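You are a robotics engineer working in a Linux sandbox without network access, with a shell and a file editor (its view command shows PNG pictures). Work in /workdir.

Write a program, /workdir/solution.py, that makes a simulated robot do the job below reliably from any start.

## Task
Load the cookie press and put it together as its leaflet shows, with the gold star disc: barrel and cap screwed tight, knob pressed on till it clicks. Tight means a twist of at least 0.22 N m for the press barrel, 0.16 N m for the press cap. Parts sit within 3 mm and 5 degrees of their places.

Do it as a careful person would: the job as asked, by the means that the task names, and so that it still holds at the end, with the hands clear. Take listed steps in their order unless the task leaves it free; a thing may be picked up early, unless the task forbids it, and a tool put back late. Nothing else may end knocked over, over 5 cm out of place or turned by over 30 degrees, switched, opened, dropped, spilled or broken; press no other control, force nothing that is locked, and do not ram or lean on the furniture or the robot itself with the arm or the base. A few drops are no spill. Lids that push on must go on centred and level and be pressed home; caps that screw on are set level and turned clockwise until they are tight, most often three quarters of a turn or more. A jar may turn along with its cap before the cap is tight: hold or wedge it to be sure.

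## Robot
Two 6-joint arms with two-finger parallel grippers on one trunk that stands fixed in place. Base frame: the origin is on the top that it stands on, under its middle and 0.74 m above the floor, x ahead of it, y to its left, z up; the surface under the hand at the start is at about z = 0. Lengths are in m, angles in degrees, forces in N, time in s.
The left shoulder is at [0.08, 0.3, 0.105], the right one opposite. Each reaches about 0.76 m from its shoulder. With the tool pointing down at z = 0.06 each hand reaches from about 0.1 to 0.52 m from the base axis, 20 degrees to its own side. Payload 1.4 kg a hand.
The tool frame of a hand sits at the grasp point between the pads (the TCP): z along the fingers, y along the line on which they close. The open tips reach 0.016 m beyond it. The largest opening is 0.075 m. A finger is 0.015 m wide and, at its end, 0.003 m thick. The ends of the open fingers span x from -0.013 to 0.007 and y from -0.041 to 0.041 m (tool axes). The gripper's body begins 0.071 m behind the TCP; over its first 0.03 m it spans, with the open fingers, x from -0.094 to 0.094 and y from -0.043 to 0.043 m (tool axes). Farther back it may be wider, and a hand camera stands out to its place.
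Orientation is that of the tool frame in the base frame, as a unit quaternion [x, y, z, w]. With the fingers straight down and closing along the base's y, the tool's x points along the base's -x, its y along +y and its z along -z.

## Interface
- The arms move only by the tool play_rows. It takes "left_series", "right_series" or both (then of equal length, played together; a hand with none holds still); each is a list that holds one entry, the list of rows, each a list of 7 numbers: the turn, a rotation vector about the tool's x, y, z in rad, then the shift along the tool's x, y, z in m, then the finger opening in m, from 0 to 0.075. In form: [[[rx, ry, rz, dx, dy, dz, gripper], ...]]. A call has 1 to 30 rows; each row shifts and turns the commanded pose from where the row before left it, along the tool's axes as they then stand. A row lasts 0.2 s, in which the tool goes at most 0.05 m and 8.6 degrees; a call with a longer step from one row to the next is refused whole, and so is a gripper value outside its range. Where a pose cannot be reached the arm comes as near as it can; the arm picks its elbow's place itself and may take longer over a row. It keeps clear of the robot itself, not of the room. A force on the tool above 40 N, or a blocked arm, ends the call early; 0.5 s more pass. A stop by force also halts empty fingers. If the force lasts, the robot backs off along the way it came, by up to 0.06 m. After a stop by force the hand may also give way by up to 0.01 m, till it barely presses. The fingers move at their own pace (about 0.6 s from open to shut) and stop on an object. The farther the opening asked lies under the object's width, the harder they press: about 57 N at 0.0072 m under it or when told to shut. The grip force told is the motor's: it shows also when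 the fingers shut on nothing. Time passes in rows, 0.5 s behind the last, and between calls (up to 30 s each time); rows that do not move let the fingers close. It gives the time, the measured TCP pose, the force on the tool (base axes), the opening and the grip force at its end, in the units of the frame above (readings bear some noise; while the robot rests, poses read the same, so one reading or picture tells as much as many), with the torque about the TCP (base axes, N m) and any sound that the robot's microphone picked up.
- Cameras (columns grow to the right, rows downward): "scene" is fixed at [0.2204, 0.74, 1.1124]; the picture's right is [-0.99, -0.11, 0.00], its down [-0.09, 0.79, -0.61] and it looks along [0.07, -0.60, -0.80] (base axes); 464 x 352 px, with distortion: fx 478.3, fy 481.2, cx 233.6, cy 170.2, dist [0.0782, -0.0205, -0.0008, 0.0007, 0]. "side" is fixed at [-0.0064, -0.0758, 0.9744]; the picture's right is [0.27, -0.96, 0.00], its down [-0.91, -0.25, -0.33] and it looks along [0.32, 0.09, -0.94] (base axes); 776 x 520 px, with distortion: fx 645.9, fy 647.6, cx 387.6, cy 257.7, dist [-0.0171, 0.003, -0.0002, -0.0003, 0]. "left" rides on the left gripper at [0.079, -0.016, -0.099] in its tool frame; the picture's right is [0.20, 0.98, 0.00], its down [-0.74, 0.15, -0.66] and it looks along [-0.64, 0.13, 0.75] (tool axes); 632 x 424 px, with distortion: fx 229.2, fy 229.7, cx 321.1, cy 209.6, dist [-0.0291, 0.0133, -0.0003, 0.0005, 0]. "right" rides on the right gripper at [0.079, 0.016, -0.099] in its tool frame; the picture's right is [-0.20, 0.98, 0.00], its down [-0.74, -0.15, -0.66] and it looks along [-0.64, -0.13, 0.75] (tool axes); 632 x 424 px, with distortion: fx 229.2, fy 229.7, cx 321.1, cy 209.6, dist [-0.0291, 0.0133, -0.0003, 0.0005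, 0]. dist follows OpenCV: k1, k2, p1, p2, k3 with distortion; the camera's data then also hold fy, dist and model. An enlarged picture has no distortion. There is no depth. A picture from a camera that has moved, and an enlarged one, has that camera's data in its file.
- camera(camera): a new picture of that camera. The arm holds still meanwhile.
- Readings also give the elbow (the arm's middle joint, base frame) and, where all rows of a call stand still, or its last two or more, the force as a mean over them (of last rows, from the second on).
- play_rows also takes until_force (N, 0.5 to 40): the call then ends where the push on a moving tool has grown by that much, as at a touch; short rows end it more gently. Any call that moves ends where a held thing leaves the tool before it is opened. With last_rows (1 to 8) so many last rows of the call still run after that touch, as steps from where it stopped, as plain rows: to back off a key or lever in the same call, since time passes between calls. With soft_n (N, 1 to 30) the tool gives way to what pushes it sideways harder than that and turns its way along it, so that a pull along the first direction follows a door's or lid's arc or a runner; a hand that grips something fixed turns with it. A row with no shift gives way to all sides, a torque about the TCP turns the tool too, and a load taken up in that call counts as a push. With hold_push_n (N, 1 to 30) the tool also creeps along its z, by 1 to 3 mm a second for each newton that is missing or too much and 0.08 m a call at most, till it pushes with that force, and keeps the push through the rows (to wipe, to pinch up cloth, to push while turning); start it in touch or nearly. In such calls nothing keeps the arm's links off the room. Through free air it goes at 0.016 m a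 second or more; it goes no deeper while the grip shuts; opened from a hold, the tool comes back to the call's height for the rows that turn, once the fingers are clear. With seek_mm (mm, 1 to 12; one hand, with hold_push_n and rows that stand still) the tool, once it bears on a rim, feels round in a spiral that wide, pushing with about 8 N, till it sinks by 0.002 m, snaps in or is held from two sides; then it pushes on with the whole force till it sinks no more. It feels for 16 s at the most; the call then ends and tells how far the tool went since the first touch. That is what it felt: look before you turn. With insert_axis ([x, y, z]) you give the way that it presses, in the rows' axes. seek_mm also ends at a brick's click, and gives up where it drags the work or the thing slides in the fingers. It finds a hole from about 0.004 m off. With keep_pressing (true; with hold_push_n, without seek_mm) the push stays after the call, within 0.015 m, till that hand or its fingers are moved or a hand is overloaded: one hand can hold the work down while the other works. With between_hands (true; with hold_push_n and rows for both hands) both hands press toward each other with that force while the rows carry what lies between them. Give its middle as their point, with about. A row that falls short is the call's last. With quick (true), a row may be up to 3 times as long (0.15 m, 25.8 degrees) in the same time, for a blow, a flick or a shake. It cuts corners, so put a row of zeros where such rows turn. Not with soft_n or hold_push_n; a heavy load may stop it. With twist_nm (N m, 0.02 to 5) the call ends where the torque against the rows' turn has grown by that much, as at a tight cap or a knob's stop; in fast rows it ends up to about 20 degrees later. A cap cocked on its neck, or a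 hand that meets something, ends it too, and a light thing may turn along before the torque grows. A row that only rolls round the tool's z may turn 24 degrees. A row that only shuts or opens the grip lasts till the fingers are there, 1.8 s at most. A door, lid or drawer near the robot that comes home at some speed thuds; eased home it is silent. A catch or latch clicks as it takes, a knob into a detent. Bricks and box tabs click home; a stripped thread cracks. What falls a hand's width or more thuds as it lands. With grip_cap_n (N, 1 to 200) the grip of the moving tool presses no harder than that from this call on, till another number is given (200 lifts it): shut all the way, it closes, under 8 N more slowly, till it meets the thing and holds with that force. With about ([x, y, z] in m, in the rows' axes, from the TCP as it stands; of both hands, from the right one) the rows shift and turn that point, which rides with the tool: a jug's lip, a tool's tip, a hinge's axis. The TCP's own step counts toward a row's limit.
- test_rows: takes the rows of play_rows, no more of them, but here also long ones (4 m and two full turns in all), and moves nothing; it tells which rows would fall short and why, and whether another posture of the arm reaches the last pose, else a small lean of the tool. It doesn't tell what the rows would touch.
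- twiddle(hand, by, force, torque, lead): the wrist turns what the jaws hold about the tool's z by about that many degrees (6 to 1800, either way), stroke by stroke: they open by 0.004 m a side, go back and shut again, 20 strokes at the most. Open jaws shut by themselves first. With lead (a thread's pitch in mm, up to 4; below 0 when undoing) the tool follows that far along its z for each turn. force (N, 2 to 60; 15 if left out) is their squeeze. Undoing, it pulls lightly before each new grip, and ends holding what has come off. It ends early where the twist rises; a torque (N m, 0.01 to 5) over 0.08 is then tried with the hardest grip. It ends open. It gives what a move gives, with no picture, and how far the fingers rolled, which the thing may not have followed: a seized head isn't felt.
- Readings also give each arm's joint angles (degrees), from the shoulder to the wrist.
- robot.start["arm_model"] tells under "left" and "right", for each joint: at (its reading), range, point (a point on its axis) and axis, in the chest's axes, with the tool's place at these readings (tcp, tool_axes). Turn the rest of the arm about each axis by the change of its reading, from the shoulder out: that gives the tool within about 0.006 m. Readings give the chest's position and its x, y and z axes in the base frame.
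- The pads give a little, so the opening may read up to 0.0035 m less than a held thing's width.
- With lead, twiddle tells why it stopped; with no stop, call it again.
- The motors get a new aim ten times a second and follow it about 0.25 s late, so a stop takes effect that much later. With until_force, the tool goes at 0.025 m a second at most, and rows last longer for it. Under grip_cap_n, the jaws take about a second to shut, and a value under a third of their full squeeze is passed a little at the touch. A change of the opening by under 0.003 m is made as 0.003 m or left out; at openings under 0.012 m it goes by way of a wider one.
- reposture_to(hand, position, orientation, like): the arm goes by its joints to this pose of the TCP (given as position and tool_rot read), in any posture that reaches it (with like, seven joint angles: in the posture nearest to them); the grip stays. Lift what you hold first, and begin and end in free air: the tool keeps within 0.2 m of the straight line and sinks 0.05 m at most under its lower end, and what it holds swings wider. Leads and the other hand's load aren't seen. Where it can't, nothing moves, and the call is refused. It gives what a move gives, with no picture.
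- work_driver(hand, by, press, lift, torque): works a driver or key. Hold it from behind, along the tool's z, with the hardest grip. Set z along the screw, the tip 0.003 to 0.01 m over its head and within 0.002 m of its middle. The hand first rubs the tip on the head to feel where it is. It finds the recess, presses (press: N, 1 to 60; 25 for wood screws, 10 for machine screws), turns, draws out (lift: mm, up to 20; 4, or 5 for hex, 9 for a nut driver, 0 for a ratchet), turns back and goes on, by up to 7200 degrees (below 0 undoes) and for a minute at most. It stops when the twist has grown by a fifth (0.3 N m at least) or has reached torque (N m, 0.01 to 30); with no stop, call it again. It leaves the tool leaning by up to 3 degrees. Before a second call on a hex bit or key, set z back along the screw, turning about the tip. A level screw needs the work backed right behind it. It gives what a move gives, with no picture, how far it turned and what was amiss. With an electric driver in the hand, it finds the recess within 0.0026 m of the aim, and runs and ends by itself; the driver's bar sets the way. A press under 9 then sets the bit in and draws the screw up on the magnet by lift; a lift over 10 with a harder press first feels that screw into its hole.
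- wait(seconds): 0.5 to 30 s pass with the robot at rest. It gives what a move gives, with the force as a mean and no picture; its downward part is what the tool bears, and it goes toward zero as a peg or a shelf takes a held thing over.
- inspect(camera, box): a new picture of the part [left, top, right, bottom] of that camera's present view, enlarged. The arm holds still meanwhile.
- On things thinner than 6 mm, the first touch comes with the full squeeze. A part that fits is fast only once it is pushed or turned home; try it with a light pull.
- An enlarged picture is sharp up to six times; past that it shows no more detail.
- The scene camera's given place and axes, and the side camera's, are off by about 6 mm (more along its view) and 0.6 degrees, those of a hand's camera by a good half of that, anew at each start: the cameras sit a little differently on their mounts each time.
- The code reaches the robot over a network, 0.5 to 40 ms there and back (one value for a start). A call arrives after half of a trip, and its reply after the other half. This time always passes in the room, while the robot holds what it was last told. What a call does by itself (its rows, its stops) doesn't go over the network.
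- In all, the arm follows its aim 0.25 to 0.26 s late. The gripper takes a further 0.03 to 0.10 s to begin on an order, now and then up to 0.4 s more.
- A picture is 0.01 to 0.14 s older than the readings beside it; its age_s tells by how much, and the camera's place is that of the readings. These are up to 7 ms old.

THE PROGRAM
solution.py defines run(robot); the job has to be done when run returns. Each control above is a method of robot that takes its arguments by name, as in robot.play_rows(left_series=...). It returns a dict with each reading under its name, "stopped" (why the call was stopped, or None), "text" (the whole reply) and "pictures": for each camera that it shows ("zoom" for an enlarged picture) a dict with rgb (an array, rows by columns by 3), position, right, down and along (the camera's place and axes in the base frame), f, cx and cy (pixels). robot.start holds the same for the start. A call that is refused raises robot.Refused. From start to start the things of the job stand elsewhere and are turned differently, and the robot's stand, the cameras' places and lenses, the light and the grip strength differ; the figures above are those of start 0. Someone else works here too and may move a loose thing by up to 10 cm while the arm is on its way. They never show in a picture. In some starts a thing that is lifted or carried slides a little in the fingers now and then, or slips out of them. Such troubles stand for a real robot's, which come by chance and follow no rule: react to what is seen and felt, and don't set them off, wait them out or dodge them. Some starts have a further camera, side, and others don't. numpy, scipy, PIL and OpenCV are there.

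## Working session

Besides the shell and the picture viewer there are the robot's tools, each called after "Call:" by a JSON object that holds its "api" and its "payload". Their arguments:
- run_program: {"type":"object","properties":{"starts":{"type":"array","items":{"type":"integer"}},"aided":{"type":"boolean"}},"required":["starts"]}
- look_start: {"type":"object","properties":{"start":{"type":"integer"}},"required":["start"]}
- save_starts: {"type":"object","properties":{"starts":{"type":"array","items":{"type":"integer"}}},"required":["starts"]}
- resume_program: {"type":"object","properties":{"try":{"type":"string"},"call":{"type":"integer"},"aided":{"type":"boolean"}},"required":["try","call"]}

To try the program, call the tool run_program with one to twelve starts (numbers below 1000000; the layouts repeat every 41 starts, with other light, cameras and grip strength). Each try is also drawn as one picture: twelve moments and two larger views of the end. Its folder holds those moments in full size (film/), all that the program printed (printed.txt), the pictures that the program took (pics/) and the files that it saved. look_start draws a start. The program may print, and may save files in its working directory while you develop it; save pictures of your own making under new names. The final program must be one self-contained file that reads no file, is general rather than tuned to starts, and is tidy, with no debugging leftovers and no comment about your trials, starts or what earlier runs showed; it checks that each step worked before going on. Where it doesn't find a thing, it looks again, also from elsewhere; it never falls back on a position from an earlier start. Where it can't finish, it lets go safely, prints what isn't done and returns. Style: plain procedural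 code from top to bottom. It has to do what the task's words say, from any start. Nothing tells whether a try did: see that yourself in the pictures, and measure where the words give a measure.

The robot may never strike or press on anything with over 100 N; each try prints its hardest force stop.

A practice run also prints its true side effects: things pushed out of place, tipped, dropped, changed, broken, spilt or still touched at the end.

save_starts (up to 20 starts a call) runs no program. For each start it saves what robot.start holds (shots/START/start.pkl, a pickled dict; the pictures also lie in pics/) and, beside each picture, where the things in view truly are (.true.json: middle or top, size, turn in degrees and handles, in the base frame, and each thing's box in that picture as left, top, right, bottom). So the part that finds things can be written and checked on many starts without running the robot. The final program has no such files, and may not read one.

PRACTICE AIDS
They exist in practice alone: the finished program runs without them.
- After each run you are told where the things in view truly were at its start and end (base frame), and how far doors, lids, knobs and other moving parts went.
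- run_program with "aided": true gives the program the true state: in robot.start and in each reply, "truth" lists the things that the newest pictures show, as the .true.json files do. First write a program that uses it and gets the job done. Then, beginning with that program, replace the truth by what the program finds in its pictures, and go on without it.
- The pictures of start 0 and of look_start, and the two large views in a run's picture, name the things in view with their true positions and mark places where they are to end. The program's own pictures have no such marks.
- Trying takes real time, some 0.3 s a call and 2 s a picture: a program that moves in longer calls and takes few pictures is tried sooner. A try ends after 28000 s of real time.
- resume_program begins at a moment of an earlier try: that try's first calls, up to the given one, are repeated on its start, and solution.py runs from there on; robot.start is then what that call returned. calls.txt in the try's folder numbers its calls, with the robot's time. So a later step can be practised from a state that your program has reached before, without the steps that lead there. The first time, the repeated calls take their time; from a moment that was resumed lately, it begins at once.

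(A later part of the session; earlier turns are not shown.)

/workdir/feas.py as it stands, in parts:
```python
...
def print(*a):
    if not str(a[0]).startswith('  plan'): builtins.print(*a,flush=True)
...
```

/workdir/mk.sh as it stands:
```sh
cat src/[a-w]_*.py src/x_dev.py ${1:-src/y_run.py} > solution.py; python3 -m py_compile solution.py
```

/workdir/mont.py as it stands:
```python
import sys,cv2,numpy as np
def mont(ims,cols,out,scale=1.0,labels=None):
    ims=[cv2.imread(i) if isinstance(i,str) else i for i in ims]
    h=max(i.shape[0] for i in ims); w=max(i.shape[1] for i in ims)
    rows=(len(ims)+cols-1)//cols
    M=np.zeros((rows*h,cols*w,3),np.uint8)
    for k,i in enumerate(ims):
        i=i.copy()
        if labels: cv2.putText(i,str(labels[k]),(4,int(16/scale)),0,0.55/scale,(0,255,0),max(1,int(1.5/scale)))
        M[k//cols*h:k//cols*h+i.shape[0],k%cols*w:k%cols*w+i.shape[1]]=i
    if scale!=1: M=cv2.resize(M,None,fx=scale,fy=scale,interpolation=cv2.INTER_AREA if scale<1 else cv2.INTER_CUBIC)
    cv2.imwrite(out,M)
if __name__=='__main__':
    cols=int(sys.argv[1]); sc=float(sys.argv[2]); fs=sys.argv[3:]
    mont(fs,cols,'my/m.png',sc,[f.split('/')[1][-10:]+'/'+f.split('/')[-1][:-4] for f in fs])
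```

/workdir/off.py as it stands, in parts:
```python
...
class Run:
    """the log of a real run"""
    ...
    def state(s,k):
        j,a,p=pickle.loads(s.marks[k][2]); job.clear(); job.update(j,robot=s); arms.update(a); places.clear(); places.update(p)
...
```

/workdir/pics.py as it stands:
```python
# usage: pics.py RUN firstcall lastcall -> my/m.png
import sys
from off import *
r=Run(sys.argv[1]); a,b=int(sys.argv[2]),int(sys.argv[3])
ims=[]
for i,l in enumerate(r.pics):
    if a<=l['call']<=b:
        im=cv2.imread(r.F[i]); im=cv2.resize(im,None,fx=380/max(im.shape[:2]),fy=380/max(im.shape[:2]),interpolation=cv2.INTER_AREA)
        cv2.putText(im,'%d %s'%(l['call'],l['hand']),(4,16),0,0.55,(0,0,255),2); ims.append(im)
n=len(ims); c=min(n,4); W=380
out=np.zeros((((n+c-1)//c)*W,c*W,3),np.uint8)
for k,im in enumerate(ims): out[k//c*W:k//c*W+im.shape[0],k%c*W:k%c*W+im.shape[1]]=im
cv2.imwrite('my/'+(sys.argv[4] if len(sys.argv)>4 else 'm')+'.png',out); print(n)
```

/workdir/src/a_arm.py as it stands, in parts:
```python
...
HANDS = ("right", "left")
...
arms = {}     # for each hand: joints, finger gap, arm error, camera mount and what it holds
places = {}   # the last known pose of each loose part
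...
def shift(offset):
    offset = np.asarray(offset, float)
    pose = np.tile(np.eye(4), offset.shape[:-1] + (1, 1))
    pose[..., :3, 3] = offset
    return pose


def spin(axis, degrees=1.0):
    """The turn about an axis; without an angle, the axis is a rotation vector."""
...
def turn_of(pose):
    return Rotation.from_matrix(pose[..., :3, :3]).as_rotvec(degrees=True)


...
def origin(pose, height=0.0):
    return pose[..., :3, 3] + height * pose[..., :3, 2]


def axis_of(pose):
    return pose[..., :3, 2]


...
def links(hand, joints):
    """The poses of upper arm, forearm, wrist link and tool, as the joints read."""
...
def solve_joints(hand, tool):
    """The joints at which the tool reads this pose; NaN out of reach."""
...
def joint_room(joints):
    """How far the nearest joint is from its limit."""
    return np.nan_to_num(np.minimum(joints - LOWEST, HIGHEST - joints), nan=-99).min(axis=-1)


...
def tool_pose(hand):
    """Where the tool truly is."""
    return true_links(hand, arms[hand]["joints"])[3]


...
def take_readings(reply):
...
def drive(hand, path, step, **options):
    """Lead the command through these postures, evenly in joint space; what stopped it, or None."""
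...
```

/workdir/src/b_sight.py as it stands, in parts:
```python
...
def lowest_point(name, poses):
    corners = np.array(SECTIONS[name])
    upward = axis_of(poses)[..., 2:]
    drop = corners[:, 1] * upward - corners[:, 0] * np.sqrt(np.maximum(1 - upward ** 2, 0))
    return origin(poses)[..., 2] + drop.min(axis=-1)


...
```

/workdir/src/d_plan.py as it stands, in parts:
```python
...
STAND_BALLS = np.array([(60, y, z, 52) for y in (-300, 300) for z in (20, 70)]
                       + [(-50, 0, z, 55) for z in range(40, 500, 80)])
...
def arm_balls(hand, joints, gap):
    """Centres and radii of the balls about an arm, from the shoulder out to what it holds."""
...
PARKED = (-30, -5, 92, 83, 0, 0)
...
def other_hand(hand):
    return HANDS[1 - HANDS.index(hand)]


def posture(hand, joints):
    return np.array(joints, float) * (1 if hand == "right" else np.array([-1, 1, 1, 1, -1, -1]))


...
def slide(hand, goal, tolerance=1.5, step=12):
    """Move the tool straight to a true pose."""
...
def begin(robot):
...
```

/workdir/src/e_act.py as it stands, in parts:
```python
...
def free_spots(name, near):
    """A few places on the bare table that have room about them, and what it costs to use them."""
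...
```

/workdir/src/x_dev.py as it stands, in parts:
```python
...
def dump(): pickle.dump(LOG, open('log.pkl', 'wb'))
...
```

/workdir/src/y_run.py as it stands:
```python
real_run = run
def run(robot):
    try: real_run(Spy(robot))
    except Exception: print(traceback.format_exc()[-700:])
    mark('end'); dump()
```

```bash
cd /workdir; echo "--- 3"; awk '/collar cpu/,0' runs/037_start3/dev.txt | cut -c1-170 | head -20; echo "--- 7"; awk '/brown dough cpu/,0' runs/037_start7/dev.txt | cut -c1-200 | head -30; echo "--- 11"; awk '/cream dough cpu/,0' runs/037_start11/dev.txt | cut -c1-260 | head -24;  echo "--- 23"; awk '/gold disc cpu/,0' runs/037_start23/dev.txt | cut -c1-260 | head -70
```

```text
--- 3
== call 781 collar cpu 110
  plan knob None inf
  plan knob None inf
trouble: no hand can take the knob
  press cap 0.69 [382.52  54.01   0.69] [ 0.04 -0.16]
  plan knob None inf
  plan knob None inf
trouble: no hand can take the knob
  press cap 0.74 [382.02  53.61   0.56] [-0.15 -0.38]
  plan knob None inf
  plan knob None inf
trouble: no hand can take the knob
  press cap 0.73 [382.41  53.32   0.74] [-0.17 -0.3 ]
  plan knob None inf
  plan knob None inf
trouble: no hand can take the knob
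  press cap 0.74 [383.07  54.88   0.29] [-0.05 -0.34]
  plan knob None inf
  plan knob None inf
trouble: no hand can take the knob
--- 7
== call 426 brown dough cpu 81
  plan cream dough ('right', [66.0, 30.0, 89.0, 30.0, -2.0, 2.0], 31, 20) 2.8
  see cream dough 0.67 [-3.01  2.09  1.31] 0.3
  see cream dough 0.69 [0.33 0.13 0.66] 0.1
  [439] stopped in row 5 (right hand): the held thing left the tool; the commanded pose is now the measured one | stopped in row 5 (right hand): the held thing left the tool; the commanded pose is now
trouble: the right hand did not get there: stopped in row 5 (right hand): the held thing left the tool; the commanded pose is now the measured one
  held cream dough 0.7 [12.06 -0.3  26.65] [-0.51 -0.   -0.86] was [11.36 -0.5  25.36] gap 35.2
trouble: the right hand has no way to set the cream dough down
trouble: the right hand has no way to set the cream dough down
trouble: the right hand has no way to set the cream dough down
trouble: the right hand has no way to set the cream dough down
trouble: the right hand has no way to set the cream dough down
trouble: the right hand has no way to set the cream dough down
  lower 45.5 [  1.1    2.53 -32.84] [ 0.44  0.98 -2.49  0.    0.01  0.01]
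not done: cream dough, pink dough, plunger, cap, collar, knob
== call 462 end cpu 84
--- 11
== call 439 cream dough cpu 82
  plan pink dough ('right', [81.0, 33.0, 85.0, 27.0, -6.0, -6.0], 31, 20) 2.9
  see pink dough 0.84 [-1.    1.06  1.96] 0.5
  [448] None | right hand out of reach, approached as far as the arm can: row 4 (row 4: the arm would meet the robot's body; short by 0.005 m and 0.0 degrees)
trouble: the right hand did not get there: out of reach
  plan pink dough ('right', [81.0, 28.0, 96.0, 13.0, -7.0, -6.0], 38, 20) 3.3
  see pink dough 0.81 [ 0.79 -0.48 -0.  ] 0.0
  [456] None | right hand out of reach, approached as far as the arm can: row 4 (row 4: the arm would meet the robot's body; short by 0.004 m and 0.0 degrees)
trouble: the right hand did not get there: out of reach
  plan pink dough ('right', [80.0, 40.0, 70.0, 44.0, -13.0, -26.0], 24, 20) 3.2
  see pink dough 0.84 [-0.69  0.57  0.11] 0.1
  see pink dough 0.87 [-1.9  -0.01 -0.65] 0.2
  [468] None | right hand out of reach, approached as far as the arm can: row 2 (row 2: the arm would meet the robot's body; short by 0.003 m and 0.0 degrees)
trouble: the right hand did not get there: out of reach
  plan pink dough ('right', [83.0, 32.0, 86.0, 26.0, -0.0, 4.0], 31, 20) 3.3
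  see pink dough 0.84 [ 0.83 -0.05  0.76] 0.3
  [478] None | right hand out of reach, approached as far as the arm can: row 4 (row 4: the arm would meet the robot's body; short by 0.005 m and 0.0 degrees)
trouble: the right hand did not get there: out of reach
  plan pink dough ('right', [83.0, 39.0, 73.0, 40.0, 4.0, 13.0], 24, 20) 3.4
  see pink dough 0.81 [-0.01 -0.01 -0.26] 0.1
  [485] None | right hand out of reach, approached as far as the arm can: row 4 (row 4: the arm would meet the robot's body; short by 0.003 m and 0.0 degrees)
trouble: the right hand did not get there: out of reach
  plan pink dough ('right', [79.0, 29.0, 95.0, 16.0, -14.0, -15.0], 38, 20) 3.2
  see pink dough 0.81 [ 1.83 -0.53  0.11] 0.1
--- 23
== call 173 gold disc cpu 56
  plan barrel ('right', [-16.0, -26.0, 147.0, 59.0, 41.0, 63.0], -52, 92) 3.9
  see barrel 0.67 [ 2.77 -2.24  2.93] 1.5
  see barrel 0.66 [0.09 0.13 0.07] 0.1
  held barrel 0.73 [-73.45   0.64  63.8 ] [ 0.79 -0.01 -0.61] was [-73.21  -0.45  64.37] gap 46.8
  held barrel 0.77 [-62.05   0.18  76.22] [ 0.67 -0.01 -0.74] was [-73.45   0.64  63.8 ] gap 46.7
  lower 12.0 [ 1.3  -0.92 -3.5 ] [-0.18  1.65 -1.51  0.1   0.06  0.01]
  stood barrel 0.69 [262.65 197.76   3.22] [-0.01 -0.    1.  ]
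  plan barrel ('right', [69.0, 33.0, 73.0, 33.0, -1.0, 0.0], 38, 92) 3.7
  see barrel 0.65 [-3.38  1.24  0.38] 1.1
  see barrel 0.64 [-0.6   0.1   0.51] 0.1
  press foot 0.41 [ 264.27 -172.81   -0.49] [0.43 0.02]
  aim 48 [ 0.35 -0.61 -7.33] 0.07
  press foot 0.45 [ 264.9  -173.64   -0.42] [0.55 0.05]
  aim 48 [1.19 0.14 0.74] 0.14
  press foot 0.44 [ 264.85 -173.64   -0.55] [0.61 0.07]
  aim 37 [  1.17   0.05 -10.36] 0.14
  press foot 0.43 [ 264.9  -173.58   -0.94] [0.6  0.09]
  aim 37 [ 0.31  0.21 -0.51] 0.23
  lower 11.0 [ 0.    1.33 -6.71] [ 1.64  0.43 -2.85  0.09 -0.01  0.1 ]
  press foot 0.32 [ 264.89 -172.99   -0.13] [-0.09  0.21]
  [247] None | right hand out of reach, approached as far as the arm can: row 15 (row 15: the arm would meet the robot's body; short by 0.005 m and 1.0 degrees)
trouble: the turn was stopped: out of reach
  [250] None | right hand out of reach, approached as far as the arm can: row 1 (row 1: the arm would meet the robot's body; short by 0.011 m and 2.0 degrees)
trouble: the right hand did not get there: out of reach
  press mouth 0.81 [ 266.58 -172.48    4.22] [0.68 0.02]
  plan barrel ('left', [-65.0, 22.0, 86.0, 26.0, 4.0, 2.0], 45, 92) 5.2
  see barrel 0.6 [-3.74  0.61  3.61] 0.4
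  see barrel 0.59 [-0.64 -0.32  0.06] 0.4
  stroke 18 0 [0.13 0.15 0.15 0.07 0.07] [ 1.75  1.98 -4.48]
  regrip 0.57 [ 264.49 -172.71   32.55]
  stroke 18 0 [-0.    0.14  0.1   0.11  0.06 -0.02 -0.01] [ 0.11  1.18 -5.66]
  regrip 0.56 [ 265.54 -173.22   31.13]
  stroke 18 0 [ 0.21  0.13  0.17  0.2   0.12  0.09  0.08  0.02 -0.06] [-0.8   1.49 -5.84]
  regrip 0.57 [ 265.08 -173.82   29.73]
  stroke 18 0 [ 0.15  0.23  0.23  0.15  0.1   0.09  0.08 -0.05  0.02] [ 0.38  2.46 -6.15]
  regrip 0.57 [ 264.39 -172.94   28.78]
  stroke 18 0 [ 0.03  0.09  0.16  0.08  0.05 -0.01  0.05] [ 2.93  4.05 -6.12]
  regrip 0.56 [ 269.89 -169.7    27.5 ]
  stroke 18 17 [0.33 0.35 0.27] [ 4.86  8.21 -5.96]
  height barrel [ 279.38 -160.29    2.48] rest 0.49 0.27 [0. 0.] part 0.51 0.19 [0. 0.]
  regrip 0.55 [ 280.95 -161.82   26.82]
  stroke 22 22 [0.6] [-4.19  7.88 -8.77]
  height barrel [ 277.24 -156.67    2.83] rest 0.55 0.28 [0. 0.] part 0.48 0.17 [0.5 0. ]
== call 426 barrel cpu 74
  plan brown dough ('right', [90.0, 25.0, 94.0, 50.0, 2.0, -73.0], 24, 20) 3.5
  see brown dough 0.84 [-1.1   0.8   3.83] 0.7
  see brown dough 0.85 [-0.    0.37 -0.12] 0.1
  [442] stopped in row 1 (right hand): the held thing left the tool; the commanded pose is now the measured one | stopped in row 1 (right hand): the held thing left the tool; the commanded pose is now the measured one
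  held brown dough 0.89 [ 8.5  -0.3  27.83] [-0.4  -0.   -0.92] was [ 7.84  0.42 27.54] gap 34.6
  press mouth 0.72 [ 278.67 -156.54   -1.17] [0.55 0.09]
  aim 143 [ -1.38   0.57 -13.48] 0.4
  press mouth 0.68 [ 278.22 -157.17   -1.08] [0.69 0.33]
  aim 143 [0.05 1.24 0.76] 0.35
  press mouth 0.67 [ 278.25 -157.18   -1.07] [0.68 0.34]
  aim 132 [ -0.01   1.21 -10.24] 0.35
  press mouth 0.68 [ 277.4  -156.38   -1.15] [0.88 0.33]
  aim 132 [-0.14  1.13  0.34] 0.43
  lower 12.9 [ -0.59  -1.6  -13.3 ] [ 0.    0.45 -0.1  -0.05 -0.06 -0.05]
  [461] None | heard: thud
  height brown dough [ 277.64 -157.65   -0.87] rest 0.74 0.43 [0. 0.] part 0.61 0.43 [0.  0.5]
== call 466 brown dough cpu 78
  plan cream dough ('right', [68.0, 15.0, 108.0, 30.0, -3.0, -5.0], 24, 20) 2.8
  see cream dough 0.85 [-2.92  1.86  1.83] 1.5
  see cream dough 0.82 [ 1.35 -0.02  0.1 ] 0.2
  [478] stopped in row 1 (right hand): the held thing left the tool; the commanded pose is now the measured one | stopped in row 1 (right hand): the held thing left the tool; the commanded pose is now the measured one
  press mouth 0.71 [ 278.19 -156.68   -1.24] [0.69 0.09]
  aim 143 [ 0.75 -1.29 -8.8 ] 0.16
  press mouth 0.69 [ 278.1  -157.23   -1.39] [0.76 0.32]
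  aim 143 [0.22 1.19 0.84] 0.2
```

```bash
cd /workdir; awk '/pink dough cpu/,0' runs/037_start23/dev.txt | cut -c1-230 | head -40; echo '--- 15'; awk '/plunger cpu/,/cap cpu/' runs/037_start15/dev.txt | cut -c1-200; grep -h "out of reach, app" runs/*/dev.txt | sed 's/.*(row [0-9]*: //; s/; short.*//' | sort | uniq -c
```

```text
== call 584 pink dough cpu 88
  plan plunger ('right', [-33.0, 11.0, 106.0, 36.0, 1.0, 1.0], 24, 58) 2.7
trouble: the left arm finds no way
  plan plunger ('right', [-36.0, 6.0, 114.0, 29.0, -10.0, -19.0], 31, 58) 2.9
trouble: the left arm finds no way
  plan plunger ('right', [-38.0, 8.0, 112.0, 32.0, -16.0, -29.0], 31, 58) 3.0
trouble: the left arm finds no way
  plan plunger ('right', [-36.0, 13.0, 104.0, 40.0, -12.0, -29.0], 24, 58) 2.8
trouble: the left arm finds no way
  plan plunger ('right', [-33.0, 5.0, 115.0, 26.0, 1.0, 1.0], 31, 58) 3.0
trouble: the left arm finds no way
trouble: the left hand did not get there: it met something
  plan plunger ('right', [-31.0, 13.0, 104.0, 41.0, 14.0, 32.0], 24, 58) 3.5
trouble: the left arm finds no way
trouble: the left hand did not get there: it met something
trouble: the left arm finds no way
not done: plunger, cap, collar, knob
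== call 757 end cpu 90
--- 15
== call 557 plunger cpu 95
  plan cap ('left', [-58.0, 42.0, 72.0, 38.0, -9.0, -20.0], 31, 12) 3.6
  see cap 0.88 [5.55 1.03 1.31] 0.3
  see cap 0.89 [1.15 0.88 0.08] 0.0
  held cap 0.84 [ 5.79  0.48 17.57] [-0.51  0.   -0.86] was [ 4.98 -0.48 18.42] gap 55.7
  press mouth 0.74 [307.55  34.29  -0.51] [0.71 0.03]
  aim 193 [ 1.26 -2.16 -8.05] 0.23
  press mouth 0.74 [307.02  33.62  -0.81] [0.73 0.06]
  aim 193 [-0.31 -0.37  0.38] 0.3
  press mouth 0.73 [307.01  33.77  -0.81] [ 0.73 -0.  ]
  aim 182 [ -0.38  -0.39 -10.62] 0.27
  press mouth 0.74 [308.22  34.96  -0.49] [ 0.46 -0.29]
  aim 182 [ 1.76 -0.38 -1.21] 0.31
  press mouth 0.72 [308.12  35.84  -0.75] [ 0.53 -0.35]
  aim 182 [-0.72  1.34  0.17] 0.17
  press mouth 0.74 [308.42  35.49  -0.37] [ 0.55 -0.2 ]
  aim 182 [0.23 0.11 0.77] 0.31
  lower 61.0 [ -0.51   0.72 -56.13] [ 0.97 -1.21 -2.33 -0.09 -0.09  0.02]
  stroke 18 0 [ 0.1   0.07  0.   -0.02 -0.07] [ 1.65  1.62 -1.89]
trouble: the left arm has no room to turn
trouble: the left arm can't reach that far
  press cap 0.78 [307.99  34.85   5.55] [-0.01 -0.06]
  plan cap ('left', [-44.0, 0.0, 103.0, 46.0, 7.0, 5.0], 31, 12) 3.6
  see cap 0.75 [0.36 0.54 0.02] 0.1
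  see cap 0.75 [0.34 0.05 0.08] 0.1
  stroke 18 0 [ 0.09  0.08  0.1   0.   -0.04] [ 1.35  1.64 -2.51]
  regrip 0.78 [309.03  36.16 123.7 ]
  stroke 18 0 [0.14 0.15 0.1  0.13 0.07 0.06 0.03 0.01] [ 0.82  0.59 -2.81]
  regrip 0.77 [308.77  36.41 122.03]
  stroke 18 0 [ 0.11  0.11  0.11  0.06  0.04 -0.04 -0.01] [ 1.75  0.91 -2.69]
  regrip 0.75 [309.04  36.68 121.02]
  stroke 18 0 [0.12 0.1  0.07 0.09 0.03 0.01 0.15] [ 4.85  3.08 -2.69]
  regrip 0.74 [314.98  39.89 119.53]
  stroke 18 20 [0.29 0.58] [-2.16  4.37 -3.25]
  height cap [315.11  42.8    0.48] rest 0.59 0.35 [0. 0.] part 0.68 0.18 [0. 0.]
== call 744 cap cpu 106
      8 the arm would meet the robot's body
```

View /workdir/runs/037_start23/film.png

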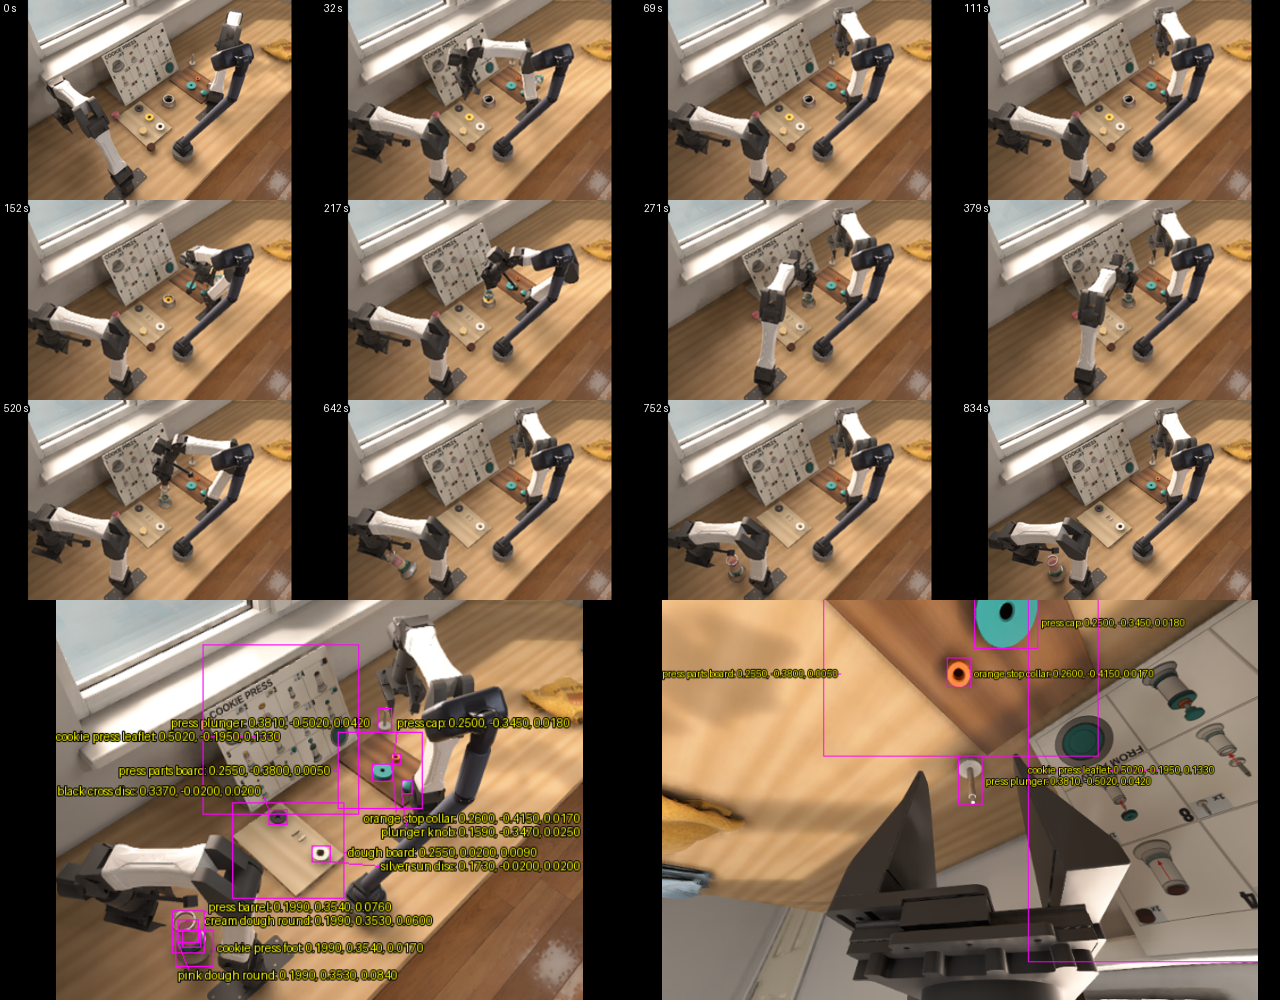

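```bash
cd /workdir && awk '/cream dough cpu/,/pink dough cpu/' runs/037_start23/dev.txt | cut -c1-200; python3 pics.py 037_start23 540 600 a; python3 trace.py 037_start23 575 602 | cut -c1-200
```

```text
== call 505 cream dough cpu 83
  plan pink dough ('left', [-29.0, 25.0, 95.0, 46.0, 1.0, -21.0], 38, 20) 2.6
  see pink dough 0.74 [-1.81  1.55  0.6 ] 0.3
  see pink dough 0.69 [-0.41  0.55 -0.14] 0.2
  press mouth 0.71 [ 277.22 -157.54    1.7 ] [ 0.23 -0.35]
  aim 143 [-0.76 -3.77 -3.97] 0.13
  press mouth 0.68 [ 277.55 -157.73    1.79] [ 0.21 -0.24]
  aim 143 [-0.4   0.33  1.12] 0.14
  press mouth 0.67 [ 277.8  -157.59    1.72] [ 0.12 -0.31]
  aim 132 [-0.35  0.31 -9.96] 0.16
  press mouth 0.61 [ 277.15 -157.75    2.27] [ 0.25 -0.29]
  aim 132 [ 0.62 -0.52 -1.16] 0.3
  lower 10.4 [  0.87   1.83 -12.95] [-0.3   0.03  0.52  0.04  0.    0.01]
  height pink dough [ 279.66 -152.75    6.8 ] rest 0.30 0.26 [-2.  -0.5] part 0.26 0.14 [2.  4.5]
  askew pink dough 0.54 [ 305.63 -162.07  138.8 ] [-0.07 -0.32  0.94] 4.7824024e-06
trouble: the left arm finds no way
== call 584 pink dough cpu 88
6
575 l 2 q [32. -5. 97. 79.  4.  1.] trail [-1.1 -0.9 -0.9  2.6  0.5 -1. ] tcp [264.2 417.8 176.1] F [-1.7, -0.2, -5.7] gap 38.4  
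576 l 3 q [ 33.  -5. 102.  77.   7.   2.] trail [-0.2 -0.7 -0.2  1.9  0.8 -0.1] tcp [264.4 411.3 157.6] F [0.1, -1.3, -4.4] gap 38.4  
577 l 3 q [ 34.  -5. 105.  74.   9.   2.] trail [-0.2 -0.3  1.   1.3  1.8 -0.4] tcp [264.3 406.3 145.4] F [2.2, 2.3, 4.3] gap 38.3  
578 l 2 q [ 34.  -7. 107.  73.  10.   3.] trail [-0.5  1.3  2.6 -0.1  3.2 -0.8] tcp [261.1 405.2 145.5] F [-0.4, 1.6, 10.2] gap 38.4  
579 l 1 q [ 35.  -9. 108.  72.  11.   3.] trail [-0.2  1.4  2.6 -0.   3.7 -0.5] tcp [258.  404.3 145.8] F [0.0, 1.5, 11.7] gap 38.4  
580 l 2 q [32. -6. 98. 79.  4.  1.] trail [-0.9 -0.  -1.6  2.9  0.7 -0.9] tcp [262.6 416.4 176.1] F [0.5, -0.2, -4.1] gap 38.4  
581 l 3 q [ 33.  -6. 103.  76.   7.   2.] trail [-0.5 -0.5 -0.5  2.1  0.9 -0.3] tcp [262.  410.8 157.1] F [-0.4, -0.5, -3.2] gap 38.4  
582 l 3 q [ 34.  -6. 105.  74.   9.   2.] trail [-0.1 -0.6  1.3  1.1  2.  -0.3] tcp [262.7 406.7 145.4] F [1.6, 1.8, 3.5] gap 38.4  
583 l 2 q [ 34.  -8. 107.  73.  10.   3.] trail [-0.6  1.5  2.4  0.1  3.3 -0.7] tcp [259.2 406.1 145.4] F [2.0, 3.3, 15.2] gap 38.4  
584 l 1 q [ 35. -10. 109.  72.  10.   3.] trail [-0.4  1.5  2.6  0.   3.3 -0.6] tcp [256.2 405.  145.9] F [1.5, 2.5, 14.2] gap 38.4  
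585 l 2 q [31. -5. 97. 79.  4.  1.] trail [-0.1 -1.  -0.5  2.8  0.6 -0.4] tcp [268.4 415.1 176.9] F [-3.9, -1.6, -7.4] gap 38.4  
586 l 3 q [ 32.  -4. 101.  76.   7.   1.] trail [ 0.  -1.1  0.2  2.   0.9 -0.1] tcp [271.2 409.  158.7] F [-0.3, -0.4, -3.7] gap 38.4  
587 l 3 q [ 33.  -4. 104.  74.   9.   2.] trail [-0.6 -0.6  0.8  1.3  1.7 -0.5] tcp [270.6 405.4 144.8] F [2.3, 2.6, 3.4] gap 38.4  
588 l 2 q [ 33.  -6. 105.  73.  10.   2.] trail [-0.3  0.7  3.1 -0.4  3.5 -0.5] tcp [268.9 404.3 145.1] F [0.7, 3.0, 13.8] gap 38.5  
589 l 2 q [32. -5. 97. 79.  4.  1.] trail [-1.  -0.4 -0.8  2.7  0.6 -0.9] tcp [264.2 417.5 178. ] F [-4.3, -0.9, -8.1] gap 38.5  
590 l 3 q [ 33.  -5. 102.  76.   7.   2.] trail [-0.3 -0.9 -0.5  2.3  0.8 -0.6] tcp [265.2 412.  157.5] F [2.9, 2.2, -1.5] gap 38.5  
591 l 3 q [ 34.  -6. 105.  74.   9.   3.] trail [-0.6  0.1  0.6  1.4  1.9 -0.6] tcp [263.1 408.5 145.4] F [-0.5, -0.5, 1.5] gap 38.5  
592 l 2 q [ 35.  -7. 107.  73.  10.   3.] trail [-0.5  0.8  3.  -0.2  3.1 -0.8] tcp [261.1 408.  145.4] F [0.8, 1.4, 12.8] gap 38.5  
593 l 2 q [31. -5. 97. 80.  3.  1.] trail [-0.3 -0.6 -1.1  2.4  0.8 -0.4] tcp [263.8 414.4 176.1] F [-2.6, -1.5, -6.8] gap 38.5  
594 l 3 q [ 32.  -5. 102.  76.   7.   1.] trail [-0.  -0.5 -0.5  2.2  1.1 -0.4] tcp [264.4 407.9 157. ] F [0.9, 0.6, -2.5] gap 38.5  
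595 l 3 q [ 33.  -6. 105.  74.   9.   2.] trail [-0.3 -0.3  1.   1.3  1.9 -0.3] tcp [264.2 403.6 145.2] F [3.8, 1.6, 4.2] gap 38.5  
596 l 2 q [ 33.  -7. 107.  73.   9.   2.] trail [-0.4  1.   2.7 -0.1  3.4 -0.5] tcp [261.6 402.7 144.9] F [0.1, 2.3, 11.5] gap 38.5  
597 l 2 q [31. -5. 97. 79.  4.  1.] trail [-0.4 -0.9 -0.9  2.6  0.7 -0.5] tcp [265.7 415.3 175.8] F [-0.3, 2.1, -5.3] gap 38.5  
598 l 3 q [ 32.  -5. 102.  76.   7.   1.] trail [-0.1 -0.7 -0.5  2.2  1.  -0.4] tcp [266.1 409.1 156.2] F [1.1, -0.9, -1.5] gap 38.5  
599 l 3 q [ 33.  -6. 105.  74.   9.   2.] trail [-0.3  0.2  0.9  1.2  2.3 -0.4] tcp [264.5 405.3 145.4] F [-1.4, -1.2, 1.7] gap 38.5  
600 l 2 q [ 33.  -8. 107.  73.   9.   2.] trail [-0.3  1.3  2.4  0.1  3.4 -0.6] tcp [261.9 403.5 145.2] F [0.2, 2.4, 14.3] gap 38.5  
601 l 1 q [ 34. -10. 108.  72.  10.   3.] trail [-0.5  1.3  2.7 -0.1  3.6 -0.7] tcp [258.6 403.6 146.1] F [-0.7, 1.8, 12.8] gap 38.6  
602 l 1 q [ 34. -12. 110.  71.  10.   3.] trail [-0.1  1.6  2.4  0.2  3.6 -0.7] tcp [255.6 401.9 146.4] F [-0.1, 1.4, 13.4] gap 38.6  
```

View /workdir/my/a.png

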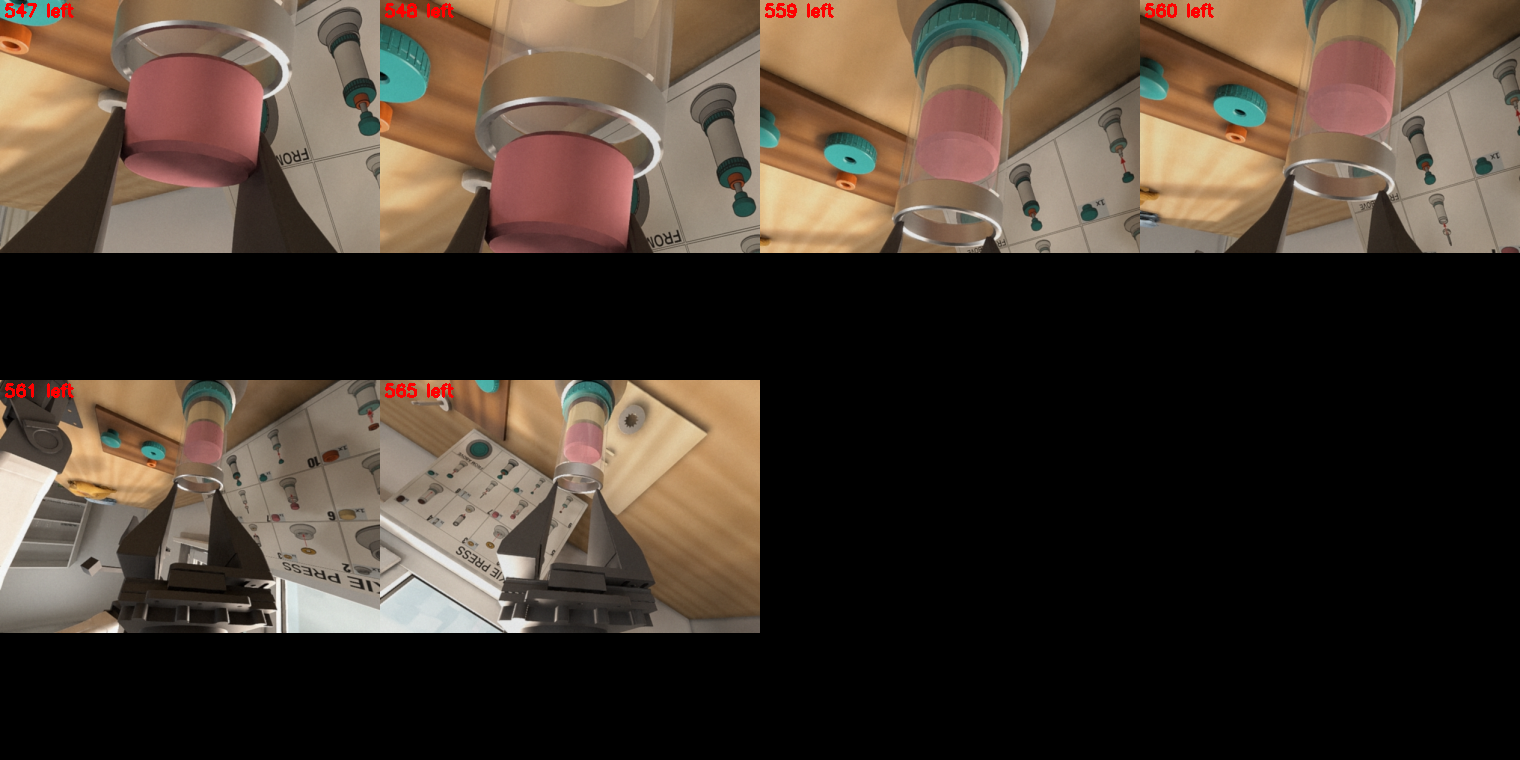

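```bash
cd /workdir && cat > t26.py <<'E'
from off import *
NAMES=['up%d'%k for k in range(5)]+['fore%d'%k for k in range(4)]+['wr%d'%k for k in range(3)]+['palm%d'%k for k in range(13)]+['cam']+['fing%d'%k for k in range(28)]
for run in ('037_start11','037_start23'):
    r=Run(run); r.state(0)
    for c,k,kw,rep in r.plays:
        if 'meet the robot' in rep.get('text',''):
            take_readings(rep); h='right' if 'right_series' in kw else 'left'; o=other_hand(h)
            C,R=arm_balls(h,arms[h]['joints'],arms[h]['gap']); D,S=arm_balls(o,arms[o]['joints'],75)
            OC=np.vstack([STAND_BALLS[:,:3],D,C[:4]]); OR=np.r_[STAND_BALLS[:,3],S,R[:4]]; ON=['st%d'%k for k in range(len(STAND_BALLS))]+['o'+n for n in NAMES]+['own%d'%k for k in range(4)]
            d=cdist(C[9:],OC)-R[9:,None]-OR; idx=np.dstack(np.unravel_index(np.argsort(d.ravel())[:3],d.shape))[0]
            print(run,c,arms[h]['joints'].round(),origin(tool_pose(h)).round(),[(NAMES[9+i],ON[j],round(d[i,j])) for i,j in idx])
r=Run('037_start3'); r.state(-2); print(r.marks[-2][1],origin(places['knob']),axis_of(places['knob']),lowest_point('knob',places['knob']))
print(free_spots('knob',origin(places['knob'])))
E
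python3 t26.py
```

```text
037_start11 448 [81. 27. 87. 30. -7. -7.] [137. 171.  58.] [('fing13', 'oup1', 42), ('palm6', 'oup1', 45), ('fing13', 'oup0', 52)]
037_start11 456 [80. 22. 99. 16. -8. -6.] [137. 170.  52.] [('fing13', 'oup1', 55), ('palm6', 'oup1', 58), ('fing13', 'oup0', 62)]
037_start11 468 [ 80.  38.  69.  47. -13. -27.] [143. 183.  51.] [('wr2', 'oup2', 32), ('palm5', 'oup1', 33), ('palm6', 'oup1', 34)]
037_start11 478 [83. 26. 88. 30. -0.  4.] [132. 168.  60.] [('fing13', 'oup1', 38), ('palm6', 'oup1', 42), ('wr2', 'oup2', 46)]
037_start11 485 [83. 34. 73. 44.  4. 13.] [131. 176.  64.] [('wr2', 'oup2', 18), ('fing13', 'oup1', 19), ('palm6', 'oup1', 24)]
037_start11 498 [ 78.  25.  96.  19. -15. -16.] [142. 174.  49.] [('fing13', 'oup1', 59), ('palm6', 'oup1', 61), ('fing13', 'oup0', 65)]
037_start23 247 [ 35. -35. 135.  41.   2.   5.] [ 258. -174.  119.] [('cam', 'own0', 20), ('cam', 'own1', 48), ('cam', 'st1', 53)]
037_start23 250 [ 35. -33. 138.  50.   2.   5.] [ 216. -203.   79.] [('cam', 'own0', -16), ('cam', 'own1', 11), ('cam', 'st1', 17)]
collar [ 170.78 -149.17   28.12] [ 0.01 -0.01 -1.  ] -1.880295311660845
(array([[ 160.,  -20.,    0.],
       [ 340., -380.,    0.],
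       [ 160.,   60.,    0.],
       [ 280., -420.,    0.],
       [ 400., -420.,    0.],
       [ 220.,   20.,    0.],
       [ 280., -340.,    0.]]), array([0.78, 1.22, 1.37, 1.4 , 1.64, 1.66, 1.78]))
```

```bash
cd /workdir && cat > my/z_body.py <<'E'
def run(robot):
    begin(robot); rnd=np.random.default_rng(5); hand='right'
    for h in HANDS:
        slide(h, shift([-25, 0, 20]) @ tool_pose(h) @ spin(Y, -10), 5)
        drive(h, [posture(h, PARKED)], 30)
    home=np.array([20.,5,85,70,0,0]); drive(hand,[home],30)
    out=[]
    while len(out)<700:
        p=rnd.uniform((20,-480,10),(260,260,200))
        T=shift(p)@spin(Z,rnd.uniform(0,360))@spin(Y,180-rnd.uniform(0,75))@spin(Z,rnd.choice([0,180])+rnd.normal(0,25))
        q=solve_joints(hand,T)
        if joint_room(q)<4: continue
        C,R=arm_balls(hand,q,75)
        if (C[:,2]-R).min()<-3: continue
        qs=home+(q-home)*(1-(1-np.linspace(0,1,31))**1.6)[:,None]
        qs[0]=arms[hand]['command']
        P=links(hand,qs)[3]; M=inv(P[:-1])@P[1:]
        g=float(rnd.choice([0.075,0.057,0.03]))
        rows=[r+[g] for r in np.c_[np.radians(turn_of(M)),origin(M)/1000].tolist()]
        try: t=robot.test_rows(right_series=[rows])['text']
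        except robot.Refused as e: t='REFUSED '+str(e)
        out.append((qs,g,t))
    pickle.dump((out,arms['left']['joints']),open('body.pkl','wb'))
    for o in out[:3]: print(o[2][:300])
E
sh mk.sh my/z_body.py
```

```text
(no output)
```

Call:
{"api": "run_program", "payload": {"starts": [3]}}

```text
start 3: the program ran to its end; ended at 30 s after 705 calls; force stops 0; side effects: none; picture: runs/038_start3/film.png
truly, at the start (base frame, m): cookie press foot middle [0.387, 0.031, 0.017], turned -38.0 degrees; gold star disc middle [0.367, 0.173, 0.02], turned -86.0 degrees; brown dough round middle [0.459, 0.278, 0.022], turned 124.0 degrees; cream dough round middle [0.361, 0.252, 0.022], turned -86.0 degrees; pink dough round middle [0.196, 0.135, 0.012], turned -58.0 degrees; press plunger middle [0.273, 0.007, 0.042], turned -43.0 degrees; orange stop collar middle [0.316, -0.23, 0.017], turned 116.0 degrees; press barrel middle [0.459, -0.19, 0.034], turned 120.0 degrees; press cap middle [0.35, -0.145, 0.018], turned -90.0 degrees; plunger knob middle [0.169, -0.15, 0.015], turned 79.0 degrees; dough board middle [0.364, 0.212, 0.009], turned -86.0 degrees; black cross disc middle [0.448, 0.179, 0.02], turned -86.0 degrees; press parts board middle [0.355, -0.18, 0.005], turned -90.0 degrees; silver sun disc middle [0.285, 0.167, 0.02], turned -86.0 degrees; cookie press leaflet middle [0.627, 0.02, 0.133], turned -90.0 degrees
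truly, at the end (base frame, m): cookie press foot middle [0.387, 0.031, 0.017], turned -38.0 degrees; gold star disc middle [0.367, 0.173, 0.02], turned -86.0 degrees; brown dough round middle [0.459, 0.278, 0.022], turned 124.0 degrees; cream dough round middle [0.361, 0.252, 0.022], turned -86.0 degrees; pink dough round middle [0.196, 0.135, 0.012], turned -58.0 degrees; press plunger middle [0.273, 0.007, 0.042], turned -43.0 degrees; orange stop collar middle [0.316, -0.23, 0.017], turned 116.0 degrees; press barrel middle [0.459, -0.19, 0.034], turned 120.0 degrees; press cap middle [0.35, -0.145, 0.018], turned -90.0 degrees; plunger knob middle [0.169, -0.15, 0.015], turned 79.0 degrees; press parts board middle [0.355, -0.18, 0.005], turned -90.0 degrees; dough board middle [0.364, 0.212, 0.009], turned -86.0 degrees; silver sun disc middle [0.285, 0.167, 0.02], turned -86.0 degrees; cookie press leaflet middle [0.627, 0.02, 0.133], turned -90.0 degrees; black cross disc middle [0.448, 0.179, 0.02], turned -86.0 degrees
[0] right hand would fall short: row 21, 22, 23, 24, 25, 26, 27, 28 (row 21: the arm would meet the robot's body; short by 0.006 m and 2.0 degrees; no clear posture reaches the last pose from here)
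[0] every row is in reach
[0] every row is in reach
```

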